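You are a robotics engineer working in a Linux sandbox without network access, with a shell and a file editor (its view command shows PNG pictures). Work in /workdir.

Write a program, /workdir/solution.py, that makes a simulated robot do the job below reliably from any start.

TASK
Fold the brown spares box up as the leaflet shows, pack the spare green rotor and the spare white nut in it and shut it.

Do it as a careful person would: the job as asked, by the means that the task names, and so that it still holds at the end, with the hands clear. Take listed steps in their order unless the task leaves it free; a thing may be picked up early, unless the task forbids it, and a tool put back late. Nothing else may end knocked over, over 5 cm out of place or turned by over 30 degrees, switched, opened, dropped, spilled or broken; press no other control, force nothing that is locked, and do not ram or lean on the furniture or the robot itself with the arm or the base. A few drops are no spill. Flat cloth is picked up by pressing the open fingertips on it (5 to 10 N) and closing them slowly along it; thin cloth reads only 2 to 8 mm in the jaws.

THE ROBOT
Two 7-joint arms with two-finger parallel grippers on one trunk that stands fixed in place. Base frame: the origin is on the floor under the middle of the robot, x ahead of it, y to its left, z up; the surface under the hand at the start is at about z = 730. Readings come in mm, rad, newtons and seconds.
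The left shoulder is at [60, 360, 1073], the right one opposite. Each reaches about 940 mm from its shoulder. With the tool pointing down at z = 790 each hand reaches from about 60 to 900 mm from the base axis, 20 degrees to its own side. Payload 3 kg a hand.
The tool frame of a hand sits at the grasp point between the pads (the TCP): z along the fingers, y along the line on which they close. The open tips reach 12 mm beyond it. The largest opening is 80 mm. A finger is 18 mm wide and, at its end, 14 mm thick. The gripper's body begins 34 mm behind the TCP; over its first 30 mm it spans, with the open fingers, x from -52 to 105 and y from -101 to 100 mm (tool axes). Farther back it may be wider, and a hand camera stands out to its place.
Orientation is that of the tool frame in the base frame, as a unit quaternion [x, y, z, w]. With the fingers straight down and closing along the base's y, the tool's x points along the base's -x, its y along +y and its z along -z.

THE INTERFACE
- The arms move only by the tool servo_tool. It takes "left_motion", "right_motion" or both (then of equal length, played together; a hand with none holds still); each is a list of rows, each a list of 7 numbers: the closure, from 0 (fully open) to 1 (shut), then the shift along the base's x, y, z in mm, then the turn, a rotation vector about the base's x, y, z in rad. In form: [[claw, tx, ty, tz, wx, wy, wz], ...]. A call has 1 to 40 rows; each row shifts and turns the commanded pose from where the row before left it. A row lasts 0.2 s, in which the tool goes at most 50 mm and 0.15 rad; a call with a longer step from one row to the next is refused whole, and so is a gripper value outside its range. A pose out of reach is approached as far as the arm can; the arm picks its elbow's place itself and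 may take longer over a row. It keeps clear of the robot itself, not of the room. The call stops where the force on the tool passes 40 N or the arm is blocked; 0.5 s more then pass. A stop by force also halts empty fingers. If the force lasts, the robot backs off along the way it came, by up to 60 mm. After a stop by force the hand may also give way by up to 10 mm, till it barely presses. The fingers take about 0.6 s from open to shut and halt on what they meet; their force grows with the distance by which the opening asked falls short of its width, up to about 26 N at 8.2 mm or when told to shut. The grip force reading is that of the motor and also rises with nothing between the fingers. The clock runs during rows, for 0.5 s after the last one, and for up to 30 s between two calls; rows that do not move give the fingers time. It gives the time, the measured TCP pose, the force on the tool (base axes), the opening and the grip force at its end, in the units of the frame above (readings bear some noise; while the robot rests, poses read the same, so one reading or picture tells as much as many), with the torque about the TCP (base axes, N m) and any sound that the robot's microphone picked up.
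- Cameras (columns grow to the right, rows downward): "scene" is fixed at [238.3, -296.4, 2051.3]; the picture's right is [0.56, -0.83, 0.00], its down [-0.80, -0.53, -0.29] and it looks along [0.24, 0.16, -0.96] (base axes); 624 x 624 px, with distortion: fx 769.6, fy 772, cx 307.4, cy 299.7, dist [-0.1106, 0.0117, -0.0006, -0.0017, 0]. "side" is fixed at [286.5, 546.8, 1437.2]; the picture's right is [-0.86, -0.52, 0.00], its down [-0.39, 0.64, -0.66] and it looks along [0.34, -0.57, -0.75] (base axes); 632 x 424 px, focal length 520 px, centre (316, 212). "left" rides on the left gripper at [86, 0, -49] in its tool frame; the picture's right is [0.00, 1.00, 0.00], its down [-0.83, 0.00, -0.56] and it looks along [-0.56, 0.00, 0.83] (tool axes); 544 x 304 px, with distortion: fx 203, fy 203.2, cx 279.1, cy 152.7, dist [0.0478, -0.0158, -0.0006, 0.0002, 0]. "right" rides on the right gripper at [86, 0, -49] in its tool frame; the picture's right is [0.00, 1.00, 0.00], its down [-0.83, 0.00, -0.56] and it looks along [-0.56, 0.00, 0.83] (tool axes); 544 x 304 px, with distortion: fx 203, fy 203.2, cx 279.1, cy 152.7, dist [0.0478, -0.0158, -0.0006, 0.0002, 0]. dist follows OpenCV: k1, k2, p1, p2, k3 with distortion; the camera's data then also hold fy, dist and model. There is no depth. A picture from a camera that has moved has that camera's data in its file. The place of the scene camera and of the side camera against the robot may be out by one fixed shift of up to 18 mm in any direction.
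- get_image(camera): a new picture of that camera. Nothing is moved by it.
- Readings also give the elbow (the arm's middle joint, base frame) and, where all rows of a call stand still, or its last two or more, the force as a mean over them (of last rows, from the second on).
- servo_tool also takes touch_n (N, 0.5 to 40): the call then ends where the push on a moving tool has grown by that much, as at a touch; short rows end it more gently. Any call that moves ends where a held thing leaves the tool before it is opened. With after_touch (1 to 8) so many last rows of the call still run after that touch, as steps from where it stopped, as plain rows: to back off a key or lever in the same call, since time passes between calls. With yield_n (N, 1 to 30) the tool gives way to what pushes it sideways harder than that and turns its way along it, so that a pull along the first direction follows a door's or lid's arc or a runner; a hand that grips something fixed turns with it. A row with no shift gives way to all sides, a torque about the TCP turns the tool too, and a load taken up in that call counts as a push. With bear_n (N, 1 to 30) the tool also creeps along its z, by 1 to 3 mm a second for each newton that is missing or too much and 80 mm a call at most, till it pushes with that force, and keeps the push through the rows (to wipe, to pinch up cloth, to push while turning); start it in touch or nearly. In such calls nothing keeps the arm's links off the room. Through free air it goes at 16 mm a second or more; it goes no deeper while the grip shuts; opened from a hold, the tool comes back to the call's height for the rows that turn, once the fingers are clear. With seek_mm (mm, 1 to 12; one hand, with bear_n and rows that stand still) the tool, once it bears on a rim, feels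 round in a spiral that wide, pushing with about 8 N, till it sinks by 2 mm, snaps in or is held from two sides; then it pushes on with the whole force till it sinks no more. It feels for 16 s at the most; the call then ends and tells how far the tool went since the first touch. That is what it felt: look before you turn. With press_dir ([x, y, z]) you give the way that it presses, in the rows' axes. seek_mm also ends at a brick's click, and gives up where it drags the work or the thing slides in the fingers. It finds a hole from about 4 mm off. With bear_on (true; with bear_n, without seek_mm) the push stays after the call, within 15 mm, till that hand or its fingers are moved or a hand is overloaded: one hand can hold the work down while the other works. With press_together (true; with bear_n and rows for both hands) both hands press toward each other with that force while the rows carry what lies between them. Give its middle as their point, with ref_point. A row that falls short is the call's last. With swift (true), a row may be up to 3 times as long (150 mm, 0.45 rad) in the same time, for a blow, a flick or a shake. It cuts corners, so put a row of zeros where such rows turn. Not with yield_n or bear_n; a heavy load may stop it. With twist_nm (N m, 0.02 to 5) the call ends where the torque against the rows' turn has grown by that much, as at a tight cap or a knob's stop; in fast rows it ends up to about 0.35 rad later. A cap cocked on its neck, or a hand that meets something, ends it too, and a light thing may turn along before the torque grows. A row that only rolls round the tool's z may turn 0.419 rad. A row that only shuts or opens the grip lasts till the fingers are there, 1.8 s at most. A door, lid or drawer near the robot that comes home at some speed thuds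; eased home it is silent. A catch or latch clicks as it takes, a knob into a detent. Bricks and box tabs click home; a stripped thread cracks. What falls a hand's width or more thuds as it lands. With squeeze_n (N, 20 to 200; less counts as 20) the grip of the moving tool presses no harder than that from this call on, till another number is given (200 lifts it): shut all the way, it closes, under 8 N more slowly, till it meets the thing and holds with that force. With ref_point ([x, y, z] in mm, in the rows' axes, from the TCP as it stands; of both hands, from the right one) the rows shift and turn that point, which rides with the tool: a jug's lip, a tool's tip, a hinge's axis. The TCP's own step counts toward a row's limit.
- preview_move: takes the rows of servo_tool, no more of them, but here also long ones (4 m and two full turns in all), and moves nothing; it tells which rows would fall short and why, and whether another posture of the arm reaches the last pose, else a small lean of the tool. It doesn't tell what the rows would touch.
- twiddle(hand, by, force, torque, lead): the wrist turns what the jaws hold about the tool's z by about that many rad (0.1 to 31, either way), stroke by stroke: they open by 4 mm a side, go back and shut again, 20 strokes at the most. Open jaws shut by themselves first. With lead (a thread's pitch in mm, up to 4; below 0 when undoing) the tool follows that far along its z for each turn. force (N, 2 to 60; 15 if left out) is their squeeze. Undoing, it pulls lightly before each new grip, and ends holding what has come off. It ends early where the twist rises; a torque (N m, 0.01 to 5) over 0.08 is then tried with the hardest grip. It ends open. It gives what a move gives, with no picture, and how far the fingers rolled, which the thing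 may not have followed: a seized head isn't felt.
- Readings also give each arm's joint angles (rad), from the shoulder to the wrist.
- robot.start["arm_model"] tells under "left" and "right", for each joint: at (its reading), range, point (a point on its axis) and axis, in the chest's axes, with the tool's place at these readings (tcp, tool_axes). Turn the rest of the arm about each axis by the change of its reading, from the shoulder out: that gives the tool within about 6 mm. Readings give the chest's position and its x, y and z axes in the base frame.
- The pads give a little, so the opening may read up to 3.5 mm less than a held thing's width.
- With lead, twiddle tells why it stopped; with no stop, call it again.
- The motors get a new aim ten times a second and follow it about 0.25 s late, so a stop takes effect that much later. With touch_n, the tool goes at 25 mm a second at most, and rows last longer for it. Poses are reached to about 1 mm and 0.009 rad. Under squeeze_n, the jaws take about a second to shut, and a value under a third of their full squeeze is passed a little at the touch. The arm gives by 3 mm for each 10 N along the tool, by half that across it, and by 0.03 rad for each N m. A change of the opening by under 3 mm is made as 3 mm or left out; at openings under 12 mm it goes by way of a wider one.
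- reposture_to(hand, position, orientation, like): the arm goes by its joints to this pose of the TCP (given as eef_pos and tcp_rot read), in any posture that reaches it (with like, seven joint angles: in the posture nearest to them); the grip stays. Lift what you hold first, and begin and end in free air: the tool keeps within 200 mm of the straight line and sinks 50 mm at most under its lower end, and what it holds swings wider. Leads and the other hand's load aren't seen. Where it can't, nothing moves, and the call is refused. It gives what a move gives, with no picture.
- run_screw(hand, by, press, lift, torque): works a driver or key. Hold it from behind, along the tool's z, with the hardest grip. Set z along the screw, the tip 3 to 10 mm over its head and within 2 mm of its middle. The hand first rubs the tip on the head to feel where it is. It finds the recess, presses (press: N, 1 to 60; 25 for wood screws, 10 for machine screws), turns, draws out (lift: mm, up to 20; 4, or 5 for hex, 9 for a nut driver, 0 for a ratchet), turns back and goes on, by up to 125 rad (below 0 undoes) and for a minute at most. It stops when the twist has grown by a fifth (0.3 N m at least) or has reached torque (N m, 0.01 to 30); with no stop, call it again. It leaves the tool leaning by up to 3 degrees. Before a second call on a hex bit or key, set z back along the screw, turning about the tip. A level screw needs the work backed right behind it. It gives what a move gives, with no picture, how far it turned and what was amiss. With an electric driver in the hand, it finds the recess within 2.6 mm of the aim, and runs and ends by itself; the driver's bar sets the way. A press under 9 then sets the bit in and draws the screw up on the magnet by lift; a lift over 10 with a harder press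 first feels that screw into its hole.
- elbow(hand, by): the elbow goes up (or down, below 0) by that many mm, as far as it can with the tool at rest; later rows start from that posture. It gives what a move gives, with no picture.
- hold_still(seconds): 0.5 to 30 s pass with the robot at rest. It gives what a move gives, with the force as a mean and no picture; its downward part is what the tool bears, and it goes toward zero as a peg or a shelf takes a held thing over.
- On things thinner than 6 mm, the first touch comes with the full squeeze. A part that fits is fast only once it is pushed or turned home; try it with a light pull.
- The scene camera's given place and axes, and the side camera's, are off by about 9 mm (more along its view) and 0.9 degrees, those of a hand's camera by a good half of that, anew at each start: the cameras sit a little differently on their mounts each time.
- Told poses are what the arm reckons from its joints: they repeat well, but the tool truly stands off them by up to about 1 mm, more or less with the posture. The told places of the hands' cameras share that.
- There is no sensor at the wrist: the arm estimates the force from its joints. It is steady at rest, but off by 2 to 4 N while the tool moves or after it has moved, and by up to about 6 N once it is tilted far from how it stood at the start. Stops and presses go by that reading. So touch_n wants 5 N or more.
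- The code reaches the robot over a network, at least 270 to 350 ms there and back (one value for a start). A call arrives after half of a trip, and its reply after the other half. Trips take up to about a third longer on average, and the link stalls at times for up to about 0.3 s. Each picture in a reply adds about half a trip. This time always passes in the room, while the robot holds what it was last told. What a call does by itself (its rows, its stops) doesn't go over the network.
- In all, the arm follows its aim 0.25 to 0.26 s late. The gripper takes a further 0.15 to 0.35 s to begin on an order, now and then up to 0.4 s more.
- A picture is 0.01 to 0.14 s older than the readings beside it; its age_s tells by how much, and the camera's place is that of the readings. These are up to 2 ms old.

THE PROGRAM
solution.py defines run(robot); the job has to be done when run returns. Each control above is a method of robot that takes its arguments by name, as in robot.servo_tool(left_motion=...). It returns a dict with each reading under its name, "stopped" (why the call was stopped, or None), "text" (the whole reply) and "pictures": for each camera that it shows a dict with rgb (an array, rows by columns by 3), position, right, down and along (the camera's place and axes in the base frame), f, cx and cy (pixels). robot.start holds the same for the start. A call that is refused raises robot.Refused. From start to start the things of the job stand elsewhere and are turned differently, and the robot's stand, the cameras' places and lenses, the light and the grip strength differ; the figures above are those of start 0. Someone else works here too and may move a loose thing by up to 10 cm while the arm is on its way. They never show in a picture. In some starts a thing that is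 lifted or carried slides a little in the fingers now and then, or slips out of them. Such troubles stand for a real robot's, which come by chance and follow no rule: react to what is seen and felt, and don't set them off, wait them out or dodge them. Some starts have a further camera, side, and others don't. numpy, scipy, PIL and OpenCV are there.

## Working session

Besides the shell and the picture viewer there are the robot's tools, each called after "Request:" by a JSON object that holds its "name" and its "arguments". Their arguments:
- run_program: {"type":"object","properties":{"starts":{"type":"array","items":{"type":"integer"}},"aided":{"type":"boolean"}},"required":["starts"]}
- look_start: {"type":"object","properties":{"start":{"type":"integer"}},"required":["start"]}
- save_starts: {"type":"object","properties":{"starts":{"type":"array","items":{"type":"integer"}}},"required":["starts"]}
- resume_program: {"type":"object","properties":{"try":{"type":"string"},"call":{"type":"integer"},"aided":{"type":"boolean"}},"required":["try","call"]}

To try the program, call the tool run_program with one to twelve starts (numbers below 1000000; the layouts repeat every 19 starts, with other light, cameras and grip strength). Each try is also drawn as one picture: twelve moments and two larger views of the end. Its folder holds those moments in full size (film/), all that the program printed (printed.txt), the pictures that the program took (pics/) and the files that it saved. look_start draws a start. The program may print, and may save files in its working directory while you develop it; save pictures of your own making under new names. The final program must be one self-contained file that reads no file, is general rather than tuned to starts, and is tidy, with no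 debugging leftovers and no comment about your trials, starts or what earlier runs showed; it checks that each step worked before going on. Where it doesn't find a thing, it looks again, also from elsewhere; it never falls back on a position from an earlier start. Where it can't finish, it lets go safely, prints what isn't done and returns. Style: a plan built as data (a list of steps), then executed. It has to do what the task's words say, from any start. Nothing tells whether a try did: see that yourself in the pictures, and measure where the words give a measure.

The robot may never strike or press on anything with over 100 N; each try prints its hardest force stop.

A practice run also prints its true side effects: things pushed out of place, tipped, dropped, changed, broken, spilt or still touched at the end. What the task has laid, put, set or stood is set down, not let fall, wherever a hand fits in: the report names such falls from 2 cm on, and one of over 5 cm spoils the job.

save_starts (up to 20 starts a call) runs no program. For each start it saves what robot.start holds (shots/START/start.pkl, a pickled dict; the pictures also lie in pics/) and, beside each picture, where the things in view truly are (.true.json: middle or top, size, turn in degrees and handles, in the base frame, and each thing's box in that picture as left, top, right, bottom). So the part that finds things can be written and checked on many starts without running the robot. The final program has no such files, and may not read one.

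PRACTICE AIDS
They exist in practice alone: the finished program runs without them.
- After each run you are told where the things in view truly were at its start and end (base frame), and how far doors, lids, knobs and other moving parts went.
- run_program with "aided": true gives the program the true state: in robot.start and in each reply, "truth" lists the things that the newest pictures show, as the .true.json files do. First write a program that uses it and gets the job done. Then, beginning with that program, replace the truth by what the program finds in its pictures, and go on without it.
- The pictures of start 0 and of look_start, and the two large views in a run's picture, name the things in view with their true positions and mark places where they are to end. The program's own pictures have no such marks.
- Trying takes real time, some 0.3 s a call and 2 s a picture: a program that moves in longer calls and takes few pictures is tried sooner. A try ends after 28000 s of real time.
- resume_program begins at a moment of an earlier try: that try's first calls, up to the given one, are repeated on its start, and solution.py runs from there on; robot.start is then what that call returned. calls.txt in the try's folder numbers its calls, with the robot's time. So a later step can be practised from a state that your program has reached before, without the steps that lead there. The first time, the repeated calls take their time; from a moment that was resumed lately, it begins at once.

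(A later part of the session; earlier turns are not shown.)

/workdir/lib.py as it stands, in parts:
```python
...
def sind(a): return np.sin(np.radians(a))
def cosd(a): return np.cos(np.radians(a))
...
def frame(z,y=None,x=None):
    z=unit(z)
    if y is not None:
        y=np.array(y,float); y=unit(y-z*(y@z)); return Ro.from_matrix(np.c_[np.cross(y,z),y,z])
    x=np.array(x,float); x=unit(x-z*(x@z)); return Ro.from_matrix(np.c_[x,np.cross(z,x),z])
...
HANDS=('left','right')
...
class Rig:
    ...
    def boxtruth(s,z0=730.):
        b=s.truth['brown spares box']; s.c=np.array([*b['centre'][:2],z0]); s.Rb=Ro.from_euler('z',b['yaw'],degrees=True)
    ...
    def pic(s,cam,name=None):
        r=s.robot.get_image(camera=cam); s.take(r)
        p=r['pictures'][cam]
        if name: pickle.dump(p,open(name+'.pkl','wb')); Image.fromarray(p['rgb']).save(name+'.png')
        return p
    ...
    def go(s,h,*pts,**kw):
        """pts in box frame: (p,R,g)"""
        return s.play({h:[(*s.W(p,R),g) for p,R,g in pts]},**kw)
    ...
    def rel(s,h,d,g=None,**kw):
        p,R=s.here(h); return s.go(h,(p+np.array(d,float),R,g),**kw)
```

```bash
cd /workdir; my/L; d=$(ls -d runs/*|tail -1); python3 -c "
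from PIL import Image
W=Image.new('RGB',(1632,1216))
for j in range(3): W.paste(Image.open('$d/g%d.png'%j).resize((816,456),Image.LANCZOS),((j%2)*816,(j//2)*456))
W.crop((0,0,1632,912)).save('my/a.png')"
```

```text
/workdir/runs/012_start0
y0 dir [   2.    2. 1000.] h 11.5 box model 12.0
y30 dir [498.   0. 867.] h 14.0 box model 14.9
y45 dir [670.   1. 743.] h 26.9 box model 15.0
[24]   L [129.  379.5  41. ] e[-1.  -0.5 12. ] F[ 1.3 -2.2  1. ] T[-10   6  16] w0.0 f0 left hand out of reach, approached as far as the arm can: row 3 (row 3: joint 5 at its end (1 is at the should stopped in row 3 (lef
[26]   L [128.7 383.3  40. ] e[-1.3  3.3 29.5] F[ 0.1 -1.4  2. ] T[ 7 18 28] w0.0 f0 left hand out of reach, approached as far as the arm can: row 6 (row 6: joint 5 at its end (1 is at the should stopped in row 6 (left h
y58 dir [759.   2. 651.] h 40.0 box model 14.7
y-8 dir [-116.    1.  993.] h 12.5 box model 13.0
y-20 dir [-326.   -2.  945.] h 13.9 box model 14.3
x3 dir [ 19.  53. 998.] h 12.4 box model 12.9
x8 dir [ 18. 137. 990.] h 13.6 box model 14.0
x15 dir [ 17. 251. 968.] h 15.0 box model 15.3
x22 dir [ 12. 373. 928.] h 16.0 box model 16.5
x-8 dir [  18. -137.  990.] h 13.5 box model 14.0
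x-20 dir [  22. -341.  940.] h 15.9 box model 16.3
[67] press table  L [129.5 381.8  11.6] e[-0.5  1.8  7.6] F[-8.3 -1.3 16. ] T[ 1 14  4] w0.0 f0 |  box=[0 0 1] y-7 t0
[68] drag  L [130.  383.8  11.7] e[-0.  -6.2  7.7] F[ -7.2 -15.2  16.3] T[16  7 15] w0.0 f0 |  box=[0 0 1] y-7 t0
[70] drag  L [131.1 393.8  11.8] e[ 1.1 -6.2  7.8] F[ -4.  -13.5  13.9] T[ 7  8 13] w0.0 f0 |  box=[0 0 1] y-7 t0
[72] drag  L [131.2 394.   11.8] e[1.2 4.  7.8] F[-2.1  3.7 13.6] T[ 1  9 -4] w0.0 f0 |  box=[0 0 1] y-7 t0
[74] drag  L [130.7 389.2  11.9] e[0.7 9.2 7.9] F[-2.  11.3 12.4] T[ 8 18 -7] w0.0 f0 |  box=[0 0 1] y-7 t0
[78]   L [-2.9 -8.7 14.8] e[-2.9 -8.7 -5.2] F[-1.9 -0.1  0.9] T[ 16 -10   9] w0.0 f0 stopped in row 16 (left hand): the force on the tool passed its limit at 40 N (the readings are from after the |  box=[0 0 2] y-7 t0
[80] press card  L [ 0.6 -3.7 14.5] e[ 0.6 -3.7  6.5] F[-5.6 -4.3 13.9] T[ 11 -21   9] w0.0 f0 |  box=[3 3 1] y-7 t0
[82] drag  L [ 1.   6.7 14.4] e[ 1.  -3.3  6.4] F[-1.1 -7.  13.5] T[ 27 -17   2] w0.0 f0 |  box=[ 4 13  1] y-7 t0
[84] drag  L [ 0.8 16.7 14.4] e[ 0.8 -3.3  6.4] F[-4.6 -5.8 13.6] T[ 29 -22   4] w0.0 f0 |  box=[ 4 21  1] y-7 t0
[85] drag  L [ 2.1 12.6 14.7] e[2.1 2.6 6.7] F[-4.2  4.9 16. ] T[36 -3  1] w0.0 f0 |  box=[ 5 18  1] y-7 t0
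[87] drag  L [ 2.7  2.3 14.2] e[2.7 2.3 6.2] F[-3.4  6.  14.1] T[13  4  6] w0.0 f0 |  box=[6 8 1] y-7 t0
[100]   L [ 520.8   19.1 1049.2] e[ 0.8 -0.9 -0.8] F[-2.  -1.   0.1] T[ 18 -12  -6] w48.1 f0 |  box=[547 -22 732] y-7 t0
[102]   L [ 524.7  -18.1 1056.2] e[ 4.7 11.9 -3.8] F[ 1.2 29.6 -5.2] T[-133   14  -30] w48.1 f0 |  box=[547 -22 732] y-7 t0
[104]   L [ 515.9   86.9 1053.1] e[ -4.1 -13.1   3.1] F[-1.5 -2.3 -0.7] T[27 -1 11] w23.9 f0 |  box=[547 -22 732] y-7 t0
```

```bash
cd /workdir; cat > solution.py <<'E'
import sys; sys.path.insert(0,'/workdir')
from lib import *
def run(robot):
    G=Rig(robot); G.boxtruth()
    D=[0,0,-1]
    RL=frame(D,x=[-1,0,0])
    q=dict(quiet=True)
    G.go('left',([-165,200,250],RL,1),**q)
    G.pic('scene')
    R=frame(D,y=[-1,0,0])
    G.go('left',([-165,40,150],R,1),([-165,40,25],R,1),**q)
    RR=frame([-sind(10),sind(30),-cosd(30)],x=[0,-1,0])
    G.go('right',([0,-200,150],RR,1),([70,20,100],RR,1),([70,20,25],RR,1),**q)
    G.go('right',([70,20,8],RR,1),step=4)
    def P(u,z,v=40): return ([u-14,v,z+11.7],R,1)
    dl=6
    G.go('left',P(-150,-0.3),step=4)
    G.go('left',P(-145+dl,-0.3),step=2)
    G.go('left',*[P(-96.5-np.sqrt(48.5**2-z*z)+dl,z) for z in (4,8,12,16,20)],step=5)
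    G.go('left',*[P(-96.5-np.sqrt(48.5**2-z*z)+dl,z) for z in (24,)],step=5)
    if G.truth['LS']['now']<10: return
    for u in [-125,-112,-140,-98,-115,-135,-90,-105,-130,-83,-95,-120,-75,-90,-115,-66,-85,-110]:
        G.go('left',P(u,22),step=6,tag=f'u{u}')
    robot.hold_still(seconds=10)
    G.rel('left',[0,0,0])
    G.pic('scene');G.pic('side');G.pic('left');G.pic('right')
E
```

```text
(no output)
```

Request:
{"name": "run_program", "arguments": {"starts": [0], "aided": true}}

```text
start 0: the program ran to its end; ended at 70 s after 33 calls; force stops 0; side effects: spares box is still touched; picture: runs/013_start0/film.png
truly, at the start (base frame, mm): brown spares box middle [541.0, -29.0, 731.0], turned -7.0 degrees; spare green rotor middle [562.0, -396.0, 746.0], turned -139.0 degrees; brown spares box inside top [541.0, -27.0, 733.0], turned -7.0 degrees; spare white nut middle [550.0, -301.0, 743.0], turned -169.0 degrees; brown spares box right side middle [661.0, -43.0, 731.0], turned to 0.0 degrees (shut 90.0, open 0.0); brown spares box right back ear middle [674.0, 69.0, 731.0], turned to 0.0 degrees (shut 90.0, open 0.0); brown spares box back wall middle [554.0, 83.0, 731.0], turned to -0.0 degrees (shut 90.0, open 0.0); brown spares box right front ear middle [647.0, -157.0, 731.0], turned to -0.0 degrees (shut 90.0, open 0.0); brown spares box front wall middle [528.0, -142.0, 731.0], turned to -0.0 degrees (shut 90.0, open 0.0); brown spares box wall top middle [525.0, -169.0, 731.0], turned to -0.0 degrees (shut 90.0, open 0.0); brown spares box left side middle [421.0, -15.0, 731.0], turned to 0.0 degrees (shut 90.0, open 0.0); brown spares box right lid wing middle [677.0, 181.0, 731.0], turned to 0.0 degrees (shut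 90.0, open 0.0); spares box leaflet middle [903.0, -4.0, 863.0], turned -87.0 degrees; brown spares box lid middle [567.0, 191.0, 731.0], turned to 0.0 degrees (shut 90.0, open 0.0); brown spares box inner wall middle [521.0, -196.0, 731.0], turned to 0.0 degrees (shut 90.0, open 0.0); brown spares box left back ear middle [435.0, 97.0, 731.0], turned to 0.0 degrees (shut 90.0, open 0.0)
truly, at the end (base frame, mm): brown spares box middle [555.0, -32.0, 731.0], turned -7.0 degrees; spare green rotor middle [562.0, -396.0, 746.0], turned -139.0 degrees; brown spares box inside top [555.0, -30.0, 733.0], turned -7.0 degrees; spare white nut middle [550.0, -301.0, 743.0], turned -169.0 degrees; brown spares box left side middle [435.0, -17.0, 734.0], turned to 7.0 degrees (shut 90.0, open 0.0); brown spares box right side middle [674.0, -47.0, 732.0], turned to 1.2 degrees (shut 90.0, open 0.0); brown spares box left back ear middle [450.0, 95.0, 734.0], turned to 0.0 degrees (shut 90.0, open 0.0); brown spares box right back ear middle [688.0, 65.0, 732.0], turned to 0.3 degrees (shut 90.0, open 0.0); brown spares box back wall middle [569.0, 81.0, 732.0], turned to 0.0 degrees (shut 90.0, open 0.0); brown spares box front wall middle [540.0, -144.0, 732.0], turned to 0.2 degrees (shut 90.0, open 0.0); brown spares box right front ear middle [660.0, -161.0, 732.0], turned to 0.0 degrees (shut 90.0, open 0.0); brown spares box left front ear middle [421.0, -131.0, 734.0], turned to -0.0 degrees (shut 90.0, open 0.0); brown spares box wall top middle [537.0, -171.0, 732.0], turned to -0.0 degrees (shut 90.0, open 0.0); brown spares box left lid wing middle [473.0, 205.0, 732.0], turned to 0.0 degrees (shut 90.0, open 0.0); brown spares box inner wall middle [534.0,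 -198.0, 732.0], turned to -0.0 degrees (shut 90.0, open 0.0); brown spares box lid middle [583.0, 188.0, 732.0], turned to -0.0 degrees (shut 90.0, open 0.0)
truly, parts that move: brown spares box right side turns from 90 (shut) to 0 (open) degrees: 0 at the start, 0 to 2.9 on the way, 1.2 at the end; brown spares box right back ear turns from 90 (shut) to 0 (open) degrees: 0 at the start, 0 to 0.3 on the way, 0.3 at the end; brown spares box back wall turns from 90 (shut) to 0 (open) degrees: -0 at the start, -0 to 0.9 on the way, 0 at the end; brown spares box right front ear turns from 90 (shut) to 0 (open) degrees: -0 at the start, -0 to -0 on the way, 0 at the end; brown spares box front wall turns from 90 (shut) to 0 (open) degrees: -0 at the start, -0 to 0.6 on the way, 0.2 at the end; brown spares box wall top turns from 90 (shut) to 0 (open) degrees: -0 at the start, -0 to -0 on the way, -0 at the end; brown spares box left side turns from 90 (shut) to 0 (open) degrees: 0 at the start, 0 to 25.5 on the way, 7 at the end; brown spares box right lid wing turns from 90 (shut) to 0 (open) degrees: 0 at the start, 0 to 0.4 on the way, 0.4 at the end
```

```bash
cd /workdir; my/L
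```

```text
/workdir/runs/013_start0
[17]   R [69.4 20.8 17.4] e[-0.6  0.8  9.4] F[-6.8 -2.  17.9] T[ 11   3 -10] w0.0 f17 |  box=[0 0 1] y-7 t0
[19]   L [-164.    39.7   12.5] e[ 0.  -0.3  1.1] F[ 0.1 -2.1  0.1] T[32 12 11] w0.0 f21 |  box=[0 0 1] y-7 t0
[21]   L [-155.8   40.    13. ] e[-2.8  0.   1.6] F[-9.  -0.6  2.2] T[18 -1 -2] w0.0 f21 |  box=[2 0 1] y-7 t0
[22]   L [-152.5   40.4   31.3] e[-3.8  0.4 -0.4] F[-11.2  -0.6  -2.3] T[25 -2 -8] w0.0 f20 | LS=10 RS=2 BW=1 box=[4 0 5] y-7 t2
[23]   L [-150.5   40.    35.1] e[-3.8 -0.  -0.6] F[-13.2   0.3  -2.6] T[22 -3 -3] w0.0 f20 | LS=12 RS=3 FW=0 BW=1 box=[5 0 6] y-7 t3
[25] u-125  L [-143.9   40.6   33.7] e[-4.9  0.6  0. ] F[-16.7   1.    0.6] T[10 -2 -4] w0.0 f20 | LS=26 RS=1 FW=1 box=[ 8 -1  1] y-7 t0
[26] u-112  L [-125.9   40.4   34.7] e[0.1 0.4 1. ] F[-0.8 -0.3 -0.2] T[10  2  2] w0.0 f20 | LS=7 RS=1 box=[16 -1  1] y-8 t0
[28] u-140  L [-154.7   40.6   35.4] e[-0.7  0.6  1.7] F[-1.4 -1.2 -0.4] T[ 26 -12   9] w0.0 f20 | LS=7 RS=1 box=[15 -1  1] y-7 t0
[30] u-98  L [-112.2   40.6   34.9] e[-0.2  0.6  1.2] F[-1.8 -2.2  1.3] T[ 15 -12   6] w0.0 f20 | LS=7 RS=1 box=[15 -1  1] y-7 t0
[32] u-115  L [-129.1   40.2   35.4] e[-0.1  0.2  1.7] F[-1.  -1.3  0.4] T[27 -7 -7] w0.0 f20 | LS=7 RS=1 box=[15 -1  1] y-7 t0
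[33] u-135  L [-149.3   40.2   35. ] e[-0.3  0.2  1.3] F[-1.2 -1.4  0.6] T[32 -9  8] w0.0 f20 | LS=7 RS=1 box=[15 -1  1] y-7 t0
[36] u-90  L [-104.    40.8   35. ] e[0.  0.8 1.3] F[-0.5 -0.9  1.2] T[ 2 -9 12] w0.0 f20 | LS=7 RS=1 box=[15 -1  1] y-7 t0
[37] u-105  L [-119.    40.8   35.4] e[0.  0.8 1.7] F[-0.8 -2.2  0.1] T[42 -9 12] w0.0 f21 | LS=7 RS=1 box=[15 -1  1] y-7 t0
[39] u-130  L [-145.    40.9   35.3] e[-1.   0.9  1.6] F[-1.4 -0.8 -0.5] T[26 -9  6] w0.0 f21 | LS=7 RS=1 box=[15 -1  1] y-7 t0
[41] u-83  L [-97.7  40.2  35.1] e[-0.7  0.2  1.4] F[-0.6 -0.2  1.4] T[ 2 -6 11] w0.0 f21 | LS=7 RS=1 box=[14 -1  1] y-7 t0
[42] u-95  L [-109.7   40.1   34.7] e[-0.7  0.1  1. ] F[-0.5 -0.9  1.2] T[31 -3  8] w0.0 f21 | LS=7 RS=1 box=[14 -1  1] y-7 t0
[44] u-120  L [-134.8   40.3   34.8] e[-0.8  0.3  1.1] F[-1.1 -2.9  0.9] T[44 -2  4] w0.0 f21 | LS=7 RS=1 box=[14 -1  1] y-7 t0
[47] u-75  L [-90.   40.1  34.8] e[-1.   0.1  1.1] F[-1.6 -1.3 -0.3] T[  9 -10  -3] w0.0 f21 | LS=7 RS=1 box=[14 -1  1] y-7 t0
[48] u-90  L [-104.8   39.8   35.1] e[-0.8 -0.2  1.4] F[-1.3 -0.9 -1. ] T[19 -9 -3] w0.0 f21 | LS=7 RS=1 box=[14 -1  1] y-7 t0
[50] u-115  L [-130.    40.6   35. ] e[-1.   0.6  1.3] F[ 0.6 -0.2  0.3] T[24  1  0] w0.0 f21 | LS=7 RS=1 box=[14 -1  1] y-7 t0
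[53] u-66  L [-80.8  40.   34.7] e[-0.8 -0.   1. ] F[-1.9 -0.8 -0.1] T[  5 -15   1] w0.0 f20 | LS=7 RS=1 box=[14 -1  1] y-7 t0
[54] u-85  L [-99.9  40.2  35.4] e[-0.9  0.2  1.7] F[-0.4 -2.  -0.1] T[39  1 -6] w0.0 f20 | LS=7 RS=1 box=[14 -1  1] y-7 t0
[56] u-110  L [-125.1   39.9   35. ] e[-1.1 -0.1  1.3] F[-0.8 -3.   0. ] T[52 13  0] w0.0 f20 | LS=7 RS=1 box=[14 -1  1] y-7 t0
[68]   L [-125.    40.1   34.9] e[-1.   0.1  1.2] F[-0.7 -2.9 -0.2] T[50 14  1] w0.0 f21 | LS=7 RS=1 box=[14 -1  1] y-7 t0
```

```bash
cd /workdir; cat > solution.py <<'E'
import sys; sys.path.insert(0,'/workdir')
from lib import *
def run(robot):
    G=Rig(robot); G.boxtruth()
    D=[0,0,-1]
    RL=frame(D,x=[-1,0,0])
    q=dict(quiet=True)
    G.go('left',([-165,200,250],RL,1),**q)
    G.pic('scene')
    R=RL
    G.go('left',([-165,30,150],R,1),([-165,30,25],R,1),**q)
    RR=frame([-sind(10),sind(35),-cosd(35)],x=[0,-1,0])
    G.go('right',([0,-200,150],RR,1),([30,10,100],RR,1),([30,10,25],RR,1),**q)
    G.go('right',([30,10,5],RR,1),step=4)
    def P(u,z,v=30): return ([u-8,v,z+11.7],R,1)
    dl=7
    G.go('left',P(-150,-1),step=4)
    G.go('left',P(-145+dl,-1),step=2)
    G.go('left',*[P(-96.5-np.sqrt(48.5**2-z*z)+dl,z) for z in (4,8,12,16,20,24)],step=5)
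    G.go('left',P(-152,24),P(-152,0.5),step=5)
    if G.truth['LS']['now']<3: return
    G.boxtruth()
    G.go('left',P(-145+dl-1,0.5),step=3)
    G.go('left',*[P(-96.5-np.sqrt(48.5**2-(z+5)**2)+dl-1,z) for z in (4,8,12,16,20)],step=5)
    for u in [-125,-112,-145,-98,-135,-90,-130,-80,-120,-70,-115,-60,-110]:
        G.go('left',P(u,20),step=6,tag=f'u{u}')
    robot.hold_still(seconds=10)
    G.rel('left',[0,0,0])
    G.pic('scene');G.pic('side');G.pic('left');G.pic('right')
E
```

```text
(no output)
```

Request:
{"name": "run_program", "arguments": {"starts": [0], "aided": true}}

```text
start 0: the program ran to its end; ended at 22 s after 9 calls; force stops 0; side effects: spares box is still touched; spares box front is still touched; picture: runs/014_start0/film.png
truly, at the start (base frame, mm): brown spares box middle [541.0, -29.0, 731.0], turned -7.0 degrees; spare green rotor middle [562.0, -396.0, 746.0], turned -139.0 degrees; brown spares box inside top [541.0, -27.0, 733.0], turned -7.0 degrees; spare white nut middle [550.0, -301.0, 743.0], turned -169.0 degrees; brown spares box right side middle [661.0, -43.0, 731.0], turned to 0.0 degrees (shut 90.0, open 0.0); brown spares box right back ear middle [674.0, 69.0, 731.0], turned to 0.0 degrees (shut 90.0, open 0.0); brown spares box back wall middle [554.0, 83.0, 731.0], turned to -0.0 degrees (shut 90.0, open 0.0); brown spares box right front ear middle [647.0, -157.0, 731.0], turned to -0.0 degrees (shut 90.0, open 0.0); brown spares box front wall middle [528.0, -142.0, 731.0], turned to -0.0 degrees (shut 90.0, open 0.0); brown spares box wall top middle [525.0, -169.0, 731.0], turned to -0.0 degrees (shut 90.0, open 0.0); brown spares box left side middle [421.0, -15.0, 731.0], turned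 to 0.0 degrees (shut 90.0, open 0.0); brown spares box right lid wing middle [677.0, 181.0, 731.0], turned to 0.0 degrees (shut 90.0, open 0.0); spares box leaflet middle [903.0, -4.0, 863.0], turned -87.0 degrees; brown spares box lid middle [567.0, 191.0, 731.0], turned to 0.0 degrees (shut 90.0, open 0.0); brown spares box inner wall middle [521.0, -196.0, 731.0], turned to 0.0 degrees (shut 90.0, open 0.0); brown spares box left back ear middle [435.0, 97.0, 731.0], turned to 0.0 degrees (shut 90.0, open 0.0)
truly, at the end (base frame, mm): brown spares box middle [546.0, -29.0, 731.0], turned -7.0 degrees; spare green rotor middle [562.0, -396.0, 746.0], turned -139.0 degrees; brown spares box inside top [546.0, -28.0, 733.0], turned -7.0 degrees; spare white nut middle [550.0, -301.0, 743.0], turned -169.0 degrees; brown spares box left side middle [426.0, -15.0, 732.0], turned to 1.0 degrees (shut 90.0, open 0.0); brown spares box right side middle [665.0, -44.0, 732.0], turned to 0.0 degrees (shut 90.0, open 0.0); brown spares box left back ear middle [440.0, 97.0, 732.0], turned to 0.1 degrees (shut 90.0, open 0.0); brown spares box back wall middle [559.0, 83.0, 731.0], turned to 0.0 degrees (shut 90.0, open 0.0); brown spares box front wall middle [532.0, -142.0, 731.0], turned to -0.0 degrees (shut 90.0, open 0.0); brown spares box right back ear middle [679.0, 68.0, 732.0], turned to 0.0 degrees (shut 90.0, open 0.0); brown spares box left front ear middle [412.0, -129.0, 732.0], turned to 0.0 degrees (shut 90.0, open 0.0); brown spares box wall top middle [528.0, -169.0, 732.0], turned to 0.0 degrees (shut 90.0, open 0.0); brown spares box right front ear middle [651.0, -158.0, 732.0], turned to 0.0 degrees (shut 90.0, open 0.0); brown spares box inner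 wall middle [525.0, -196.0, 732.0], turned to 0.0 degrees (shut 90.0, open 0.0); brown spares box left lid wing middle [463.0, 207.0, 732.0], turned to 0.0 degrees (shut 90.0, open 0.0); brown spares box lid middle [573.0, 190.0, 731.0], turned to -0.0 degrees (shut 90.0, open 0.0)
truly, parts that move: brown spares box right side turns from 90 (shut) to 0 (open) degrees: 0 at the start, 0 to 0 on the way, 0 at the end; brown spares box right back ear turns from 90 (shut) to 0 (open) degrees: 0 at the start, 0 to 0 on the way, 0 at the end; brown spares box back wall turns from 90 (shut) to 0 (open) degrees: -0 at the start, -0 to -0 on the way, 0 at the end; brown spares box right front ear turns from 90 (shut) to 0 (open) degrees: -0 at the start, -0 to -0 on the way, 0 at the end; brown spares box front wall turns from 90 (shut) to 0 (open) degrees: -0 at the start, -0 to -0 on the way, -0 at the end; brown spares box wall top turns from 90 (shut) to 0 (open) degrees: -0 at the start, -0 to -0 on the way, 0 at the end; brown spares box left side turns from 90 (shut) to 0 (open) degrees: 0 at the start, 0 to 1 on the way, 1 at the end; brown spares box right lid wing turns from 90 (shut) to 0 (open) degrees: 0 at the start, 0 to 0 on the way, 0 at the end
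```

```bash
cd /workdir; my/L
```

```text
/workdir/runs/014_start0
[13]   R [30.  10.6 17.4] e[ 0.   0.6 12.4] F[-9.7 -3.4 26.1] T[-23  11  -7] w0.0 f18 |  box=[0 0 1] y-7 t0
[15]   L [-157.4   29.5   11.8] e[ 0.6 -0.5  1.1] F[ 0.7 -1.2  2. ] T[20 12  1] w0.0 f20 |  box=[1 0 1] y-7 t0
[17]   L [-149.6   29.7   11.7] e[-3.6 -0.3  1. ] F[-11.6   0.3   5. ] T[-7 13 -5] w0.0 f20 |  box=[ 4 -1  1] y-7 t0
[19]   L [-138.9   30.3   35.9] e[0.7 0.3 0.2] F[-1.1 -1.1 -0.4] T[21 -1 -9] w0.0 f20 | LS=1 box=[5 1 1] y-7 t0
[22]   L [-159.3   29.3   13. ] e[ 0.7 -0.7  0.8] F[-1.6 -1.4  1.4] T[20 -7  7] w0.0 f21 | LS=1 box=[5 1 1] y-7 t0
```

```bash
cd /workdir; python3 - <<'E'
s=open('lib.py').read()
s=s.replace("            extra=[","""            with open('data.pkl','ab') as f: pickle.dump(({k:v for k,v in r.items() if k not in('pictures','text')},{h:(s.cmd[h][0],s.cmd[h][1].as_quat()) for h in HANDS},tag),f)
            extra=[""")
open('lib.py','w').write(s)
s=open('solution.py').read()
s=s.replace("R=RL\n","R=frame(D,y=[-1,0,0])\n").replace("[u-8,v","[u-14,v").replace("[-165,30,","[-168,30,")
s=s.replace("G.go('right',([30,10,5],RR,1),step=4)","G.go('right',([30,10,17],RR,1),([41,10,6],RR,1),step=4)").replace("[30,10,","[45,10,")
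open('solution.py','w').write(s)
E
```

```text
(no output)
```

Request:
{"name": "run_program", "arguments": {"starts": [0], "aided": true}}

```text
start 0: the program ran to its end; ended at 25 s after 9 calls; force stops 1, the hardest at 40 N; side effects: spares box is still touched; picture: runs/015_start0/film.png
truly, at the start (base frame, mm): brown spares box middle [541.0, -29.0, 731.0], turned -7.0 degrees; spare green rotor middle [562.0, -396.0, 746.0], turned -139.0 degrees; brown spares box inside top [541.0, -27.0, 733.0], turned -7.0 degrees; spare white nut middle [550.0, -301.0, 743.0], turned -169.0 degrees; brown spares box right side middle [661.0, -43.0, 731.0], turned to 0.0 degrees (shut 90.0, open 0.0); brown spares box right back ear middle [674.0, 69.0, 731.0], turned to 0.0 degrees (shut 90.0, open 0.0); brown spares box back wall middle [554.0, 83.0, 731.0], turned to -0.0 degrees (shut 90.0, open 0.0); brown spares box right front ear middle [647.0, -157.0, 731.0], turned to -0.0 degrees (shut 90.0, open 0.0); brown spares box front wall middle [528.0, -142.0, 731.0], turned to -0.0 degrees (shut 90.0, open 0.0); brown spares box wall top middle [525.0, -169.0, 731.0], turned to -0.0 degrees (shut 90.0, open 0.0); brown spares box left side middle [421.0, -15.0, 731.0], turned to 0.0 degrees (shut 90.0, open 0.0); brown spares box right lid wing middle [677.0, 181.0, 731.0], turned to 0.0 degrees (shut 90.0, open 0.0); spares box leaflet middle [903.0, -4.0, 863.0], turned -87.0 degrees; brown spares box lid middle [567.0, 191.0, 731.0], turned to 0.0 degrees (shut 90.0, open 0.0); brown spares box inner wall middle [521.0, -196.0, 731.0], turned to 0.0 degrees (shut 90.0, open 0.0); brown spares box left back ear middle [435.0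, 97.0, 731.0], turned to 0.0 degrees (shut 90.0, open 0.0)
truly, at the end (base frame, mm): brown spares box middle [548.0, -30.0, 731.0], turned -7.0 degrees; spare green rotor middle [562.0, -396.0, 746.0], turned -139.0 degrees; brown spares box inside top [548.0, -28.0, 733.0], turned -7.0 degrees; spare white nut middle [550.0, -301.0, 743.0], turned -169.0 degrees; brown spares box left side middle [428.0, -14.0, 732.0], turned to 0.1 degrees (shut 90.0, open 0.0); brown spares box right side middle [668.0, -45.0, 732.0], turned to 1.1 degrees (shut 90.0, open 0.0); brown spares box left back ear middle [443.0, 97.0, 732.0], turned to 0.1 degrees (shut 90.0, open 0.0); brown spares box back wall middle [562.0, 83.0, 731.0], turned to 0.0 degrees (shut 90.0, open 0.0); brown spares box front wall middle [534.0, -142.0, 732.0], turned to 0.2 degrees (shut 90.0, open 0.0); brown spares box right back ear middle [682.0, 67.0, 732.0], turned to 0.0 degrees (shut 90.0, open 0.0); brown spares box right front ear middle [653.0, -159.0, 732.0], turned to 0.0 degrees (shut 90.0, open 0.0); brown spares box left front ear middle [414.0, -128.0, 732.0], turned to 0.3 degrees (shut 90.0, open 0.0); brown spares box wall top middle [530.0, -169.0, 732.0], turned to -0.0 degrees (shut 90.0, open 0.0); brown spares box inner wall middle [527.0, -196.0, 732.0], turned to -0.0 degrees (shut 90.0, open 0.0); brown spares box left lid wing middle [467.0, 207.0, 732.0], turned to 0.0 degrees (shut 90.0, open 0.0); brown spares box lid middle [576.0, 190.0, 732.0], turned to 0.0 degrees (shut 90.0, open 0.0)
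truly, parts that move: brown spares box right side turns from 90 (shut) to 0 (open) degrees: 0 at the start, 0 to 3.3 on the way, 1.1 at the end; brown spares box right back ear turns from 90 (shut) to 0 (open) degrees: 0 at the start, 0 to 0 on the way, 0 at the end; brown spares box back wall turns from 90 (shut) to 0 (open) degrees: -0 at the start, -0 to 1 on the way, 0 at the end; brown spares box right front ear turns from 90 (shut) to 0 (open) degrees: -0 at the start, -0 to -0 on the way, 0 at the end; brown spares box front wall turns from 90 (shut) to 0 (open) degrees: -0 at the start, -0 to 0.2 on the way, 0.2 at the end; brown spares box wall top turns from 90 (shut) to 0 (open) degrees: -0 at the start, -0 to -0 on the way, -0 at the end; brown spares box left side turns from 90 (shut) to 0 (open) degrees: 0 at the start, 0 to 8.2 on the way, 0.1 at the end; brown spares box right lid wing turns from 90 (shut) to 0 (open) degrees: 0 at the start, 0 to 0 on the way, 0 at the end
```

```bash
cd /workdir; my/L
```

```text
/workdir/runs/015_start0
[17]   R [44.3 10.4 17.6] e[ 3.3  0.4 11.6] F[-1.7 -0.9 21.7] T[-8  6 -3] w0.0 f17 |  box=[0 0 1] y-7 t0
[18]   L [-164.3   29.7   12.4] e[-0.3 -0.3  1.7] F[-1.8 -1.6  4.1] T[23 15  7] w0.0 f20 |  box=[0 0 1] y-7 t0
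[20]   L [-161.3   29.7   12.6] e[-9.3 -0.3  1.9] F[-3.9 -2.3  0. ] T[31 18 -3] w9.1 f0 stopped in row 4 (left hand): the force on the tool passed its limit at 40 N (the readings are from after the  |  box=[ 3 -1  1] y-7
[22]   L [-147.2   30.1   34.1] e[-1.5  0.1 -1.6] F[-9.  -0.4 -2.7] T[ 15   7 -13] w0.0 f0 | LS=8 RS=3 BW=1 box=[ 9 -1  7] y-7 t3
[25]   L [-163.9   30.2   12.2] e[2.1 0.2 0. ] F[-3.8  0.3  5.5] T[ -5 -22  -8] w0.0 f1 | RS=1 box=[7 0 1] y-7 t0
```

```bash
cd /workdir; cat > solution.py <<'E'
import sys; sys.path.insert(0,'/workdir')
from lib import *
def run(robot):
    G=Rig(robot); G.boxtruth()
    D=[0,0,-1]
    RL=frame(D,x=[-1,0,0])
    q=dict(quiet=True)
    G.go('left',([-165,200,250],RL,1),**q)
    G.pic('scene')
    R=frame(D,y=[-1,0,0])
    G.go('left',([-168,30,150],R,1),([-168,30,25],R,1),**q)
    RR=frame([-sind(10),sind(35),-cosd(35)],x=[0,-1,0])
    G.go('right',([0,-200,150],RR,1),([40,15,100],RR,1),([40,15,25],RR,1),**q)
    G.go('right',([40,15,17],RR,1),([37,15,5],RR,1),step=4)
    def P(u,z,v=30): return ([u-14,v,z+11.7],R,1)
    for z0,dl in [(0.3,7),(0,8),(0.6,6),(0,7)]:
        G.boxtruth()
        G.go('left',P(-151,8),P(-151,z0),step=4)
        r=G.go('left',P(-145+dl,z0),step=2)
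        if r['stopped']: continue
        G.go('left',*[P(-96.5-(48.5-dl)*cosd(a),z0+(48.5-dl)*sind(a)+min(a/5,2.5)) for a in (5,10,15,20,25,30,35,40)],step=8)
        G.go('left',P(-152,24),P(-152,1),step=5)
        if G.truth['LS']['now']>3: break
    else: return
    G.boxtruth(); dl=4
    G.go('left',*[P(-96.5-np.sqrt(48.5**2-(z+8)**2)+dl,z) for z in (1,4,8,12,16,20)],step=5)
    for u in [-125,-112,-145,-98,-135,-90,-130,-80,-120,-70,-115,-60,-110]:
        G.go('left',P(u,20),step=6,tag=f'u{u}')
    robot.hold_still(seconds=10)
    G.rel('left',[0,0,0])
    G.pic('scene');G.pic('side');G.pic('left');G.pic('right')
E
```

```text
(no output)
```

Request:
{"name": "run_program", "arguments": {"starts": [0], "aided": true}}

```text
start 0: the program ran to its end; ended at 71 s after 29 calls; force stops 1, the hardest at 40 N; side effects: spares box is still touched; picture: runs/016_start0/film.png
truly, at the start (base frame, mm): brown spares box middle [541.0, -29.0, 731.0], turned -7.0 degrees; spare green rotor middle [562.0, -396.0, 746.0], turned -139.0 degrees; brown spares box inside top [541.0, -27.0, 733.0], turned -7.0 degrees; spare white nut middle [550.0, -301.0, 743.0], turned -169.0 degrees; brown spares box right side middle [661.0, -43.0, 731.0], turned to 0.0 degrees (shut 90.0, open 0.0); brown spares box right back ear middle [674.0, 69.0, 731.0], turned to 0.0 degrees (shut 90.0, open 0.0); brown spares box back wall middle [554.0, 83.0, 731.0], turned to -0.0 degrees (shut 90.0, open 0.0); brown spares box right front ear middle [647.0, -157.0, 731.0], turned to -0.0 degrees (shut 90.0, open 0.0); brown spares box front wall middle [528.0, -142.0, 731.0], turned to -0.0 degrees (shut 90.0, open 0.0); brown spares box wall top middle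 [525.0, -169.0, 731.0], turned to -0.0 degrees (shut 90.0, open 0.0); brown spares box left side middle [421.0, -15.0, 731.0], turned to 0.0 degrees (shut 90.0, open 0.0); brown spares box right lid wing middle [677.0, 181.0, 731.0], turned to 0.0 degrees (shut 90.0, open 0.0); spares box leaflet middle [903.0, -4.0, 863.0], turned -87.0 degrees; brown spares box lid middle [567.0, 191.0, 731.0], turned to 0.0 degrees (shut 90.0, open 0.0); brown spares box inner wall middle [521.0, -196.0, 731.0], turned to 0.0 degrees (shut 90.0, open 0.0); brown spares box left back ear middle [435.0, 97.0, 731.0], turned to 0.0 degrees (shut 90.0, open 0.0)
truly, at the end (base frame, mm): brown spares box middle [553.0, -30.0, 731.0], turned -7.0 degrees; spare green rotor middle [562.0, -396.0, 746.0], turned -139.0 degrees; brown spares box inside top [553.0, -28.0, 733.0], turned -7.0 degrees; spare white nut middle [550.0, -301.0, 743.0], turned -169.0 degrees; brown spares box left side middle [434.0, -15.0, 739.0], turned to 18.0 degrees (shut 90.0, open 0.0); brown spares box left back ear middle [448.0, 97.0, 739.0], turned to 0.0 degrees (shut 90.0, open 0.0); brown spares box right side middle [672.0, -44.0, 732.0], turned to 1.1 degrees (shut 90.0, open 0.0); brown spares box back wall middle [566.0, 83.0, 731.0], turned to 0.0 degrees (shut 90.0, open 0.0); brown spares box right back ear middle [686.0, 68.0, 732.0], turned to 0.0 degrees (shut 90.0, open 0.0); brown spares box front wall middle [539.0, -142.0, 732.0], turned to 0.1 degrees (shut 90.0, open 0.0); brown spares box left front ear middle [420.0, -129.0, 739.0], turned to 0.0 degrees (shut 90.0, open 0.0); brown spares box right front ear middle [658.0, -158.0, 732.0], turned to 0.0 degrees (shut 90.0, open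 0.0); brown spares box wall top middle [536.0, -169.0, 732.0], turned to 0.0 degrees (shut 90.0, open 0.0); brown spares box inner wall middle [532.0, -196.0, 732.0], turned to 0.0 degrees (shut 90.0, open 0.0); brown spares box left lid wing middle [470.0, 206.0, 732.0], turned to 0.0 degrees (shut 90.0, open 0.0); brown spares box lid middle [579.0, 190.0, 732.0], turned to 0.0 degrees (shut 90.0, open 0.0)
truly, parts that move: brown spares box right side turns from 90 (shut) to 0 (open) degrees: 0 at the start, 0 to 1.1 on the way, 1.1 at the end; brown spares box right back ear turns from 90 (shut) to 0 (open) degrees: 0 at the start, 0 to 0 on the way, 0 at the end; brown spares box back wall turns from 90 (shut) to 0 (open) degrees: -0 at the start, -0 to -0 on the way, 0 at the end; brown spares box right front ear turns from 90 (shut) to 0 (open) degrees: -0 at the start, -0 to -0 on the way, 0 at the end; brown spares box front wall turns from 90 (shut) to 0 (open) degrees: -0 at the start, -0 to 0.1 on the way, 0.1 at the end; brown spares box wall top turns from 90 (shut) to 0 (open) degrees: -0 at the start, -0 to -0 on the way, 0 at the end; brown spares box left side turns from 90 (shut) to 0 (open) degrees: 0 at the start, 0 to 40.2 on the way, 18 at the end; brown spares box right lid wing turns from 90 (shut) to 0 (open) degrees: 0 at the start, 0 to 0 on the way, 0 at the end
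```

```bash
cd /workdir; my/L
```

```text
/workdir/runs/016_start0
[17]   R [39.5 15.6 17.7] e[ 2.5  0.6 12.7] F[-5.2 -2.3 25.6] T[-30   4 -10] w0.0 f17 |  box=[0 0 1] y-7 t0
[19]   L [-165.1   29.6   13.4] e[-0.1 -0.4  1.4] F[ 0.3 -0.8  0. ] T[17  7  8] w0.0 f20 |  box=[0 0 1] y-7 t0
[21]   L [-156.3   29.4   13.6] e[-4.3 -0.6  1.6] F[-12.1  -0.3   2. ] T[24  5 -8] w0.0 f20 |  box=[1 0 1] y-7 t0
[24]   L [-146.2   29.9   41.8] e[-3.9 -0.1  0.6] F[-13.2   1.2   0.6] T[24 -6 -4] w0.0 f20 | LS=37 box=[2 0 1] y-7 t0
[26]   L [-165.8   30.2   13.4] e[0.2 0.2 0.7] F[-0.7  0.   0.7] T[14  0  9] w0.0 f20 | LS=14 box=[2 0 1] y-7 t0
[29]   L [-148.5   29.1   31.5] e[-2.4 -0.9 -0.2] F[-8.8 -2.5 -1.3] T[ 29 -19   8] w0.0 f20 | LS=37 box=[0 0 1] y-7 t0
[30] u-125  L [-144.2   29.4   33.8] e[-5.2 -0.6  2.1] F[-17.7  -1.5   8.2] T[ 23 -12   7] w0.0 f21 | LS=40 box=[0 0 1] y-7 t0
[31] u-112  L [-143.1   29.3   33.5] e[-17.1  -0.7   1.8] F[-4.2 -0.7  0.3] T[ 8 -1  4] w0.0 f20 stopped in row 2 (right hand): the force on the tool passed its limit at 40 N (the readings are from after the | LS=26 RS=1
[33] u-145  L [-158.2   30.2   32.5] e[0.8 0.2 0.8] F[-0.5 -1.9 -0.7] T[37  7 -1] w0.0 f20 | LS=18 RS=1 box=[10  0  1] y-7 t0
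[35] u-98  L [-111.6   30.1   32.3] e[0.4 0.1 0.6] F[-1.5 -2.2  0.4] T[ 33 -21   5] w0.0 f21 | LS=18 RS=1 box=[10  0  1] y-7 t0
[37] u-135  L [-148.   30.   33.] e[ 1.  -0.   1.3] F[-0.8 -1.7 -0.2] T[39 -4  9] w0.0 f20 | LS=18 RS=1 box=[10  0  1] y-7 t0
[40] u-90  L [-103.3   30.    32.1] e[0.7 0.  0.4] F[-0.3 -0.2 -1.7] T[ 2 -2  2] w0.0 f20 | LS=18 RS=1 box=[10  0  1] y-7 t0
[42] u-130  L [-143.1   29.8   32.7] e[ 0.9 -0.2  1. ] F[-0.4 -0.8 -0.8] T[29  4 -9] w0.0 f20 | LS=18 RS=1 box=[10  0  1] y-7 t0
[44] u-80  L [-93.5  29.2  32.2] e[ 0.5 -0.8  0.5] F[-1.8 -2.3  1.2] T[12 -4 -4] w0.0 f20 | LS=18 RS=1 box=[10  0  1] y-7 t0
[47] u-120  L [-133.7   28.9   32.4] e[ 0.3 -1.1  0.7] F[-0.9 -1.1  0.1] T[26  0 -3] w0.0 f20 | LS=18 RS=1 box=[10  0  1] y-7 t0
[49] u-70  L [-83.1  29.6  32.3] e[ 0.9 -0.4  0.6] F[-0.8 -0.7  0.1] T[  3 -10   5] w0.0 f21 | LS=18 RS=1 box=[10  0  1] y-7 t0
[52] u-115  L [-128.7   29.9   32.5] e[ 0.3 -0.1  0.8] F[-0.8 -0.4  0.1] T[21 -6  5] w0.0 f21 | LS=18 RS=1 box=[10  0  1] y-7 t0
[54] u-60  L [-73.3  29.6  31.9] e[ 0.7 -0.4  0.2] F[-1.9  0.5  0.2] T[-16 -12  -4] w0.0 f21 | LS=18 RS=1 box=[10  0  1] y-7 t0
[57] u-110  L [-123.6   29.6   32.6] e[ 0.4 -0.4  0.9] F[-1.2 -2.5  0.5] T[49 -2 -7] w0.0 f20 | LS=18 RS=1 box=[10  0  1] y-7 t0
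[69]   L [-123.5   29.6   32.5] e[ 0.5 -0.4  0.8] F[-1.1 -2.6  0.6] T[50 -3 -6] w0.0 f20 | LS=18 RS=1 box=[10  0  1] y-7 t0
```

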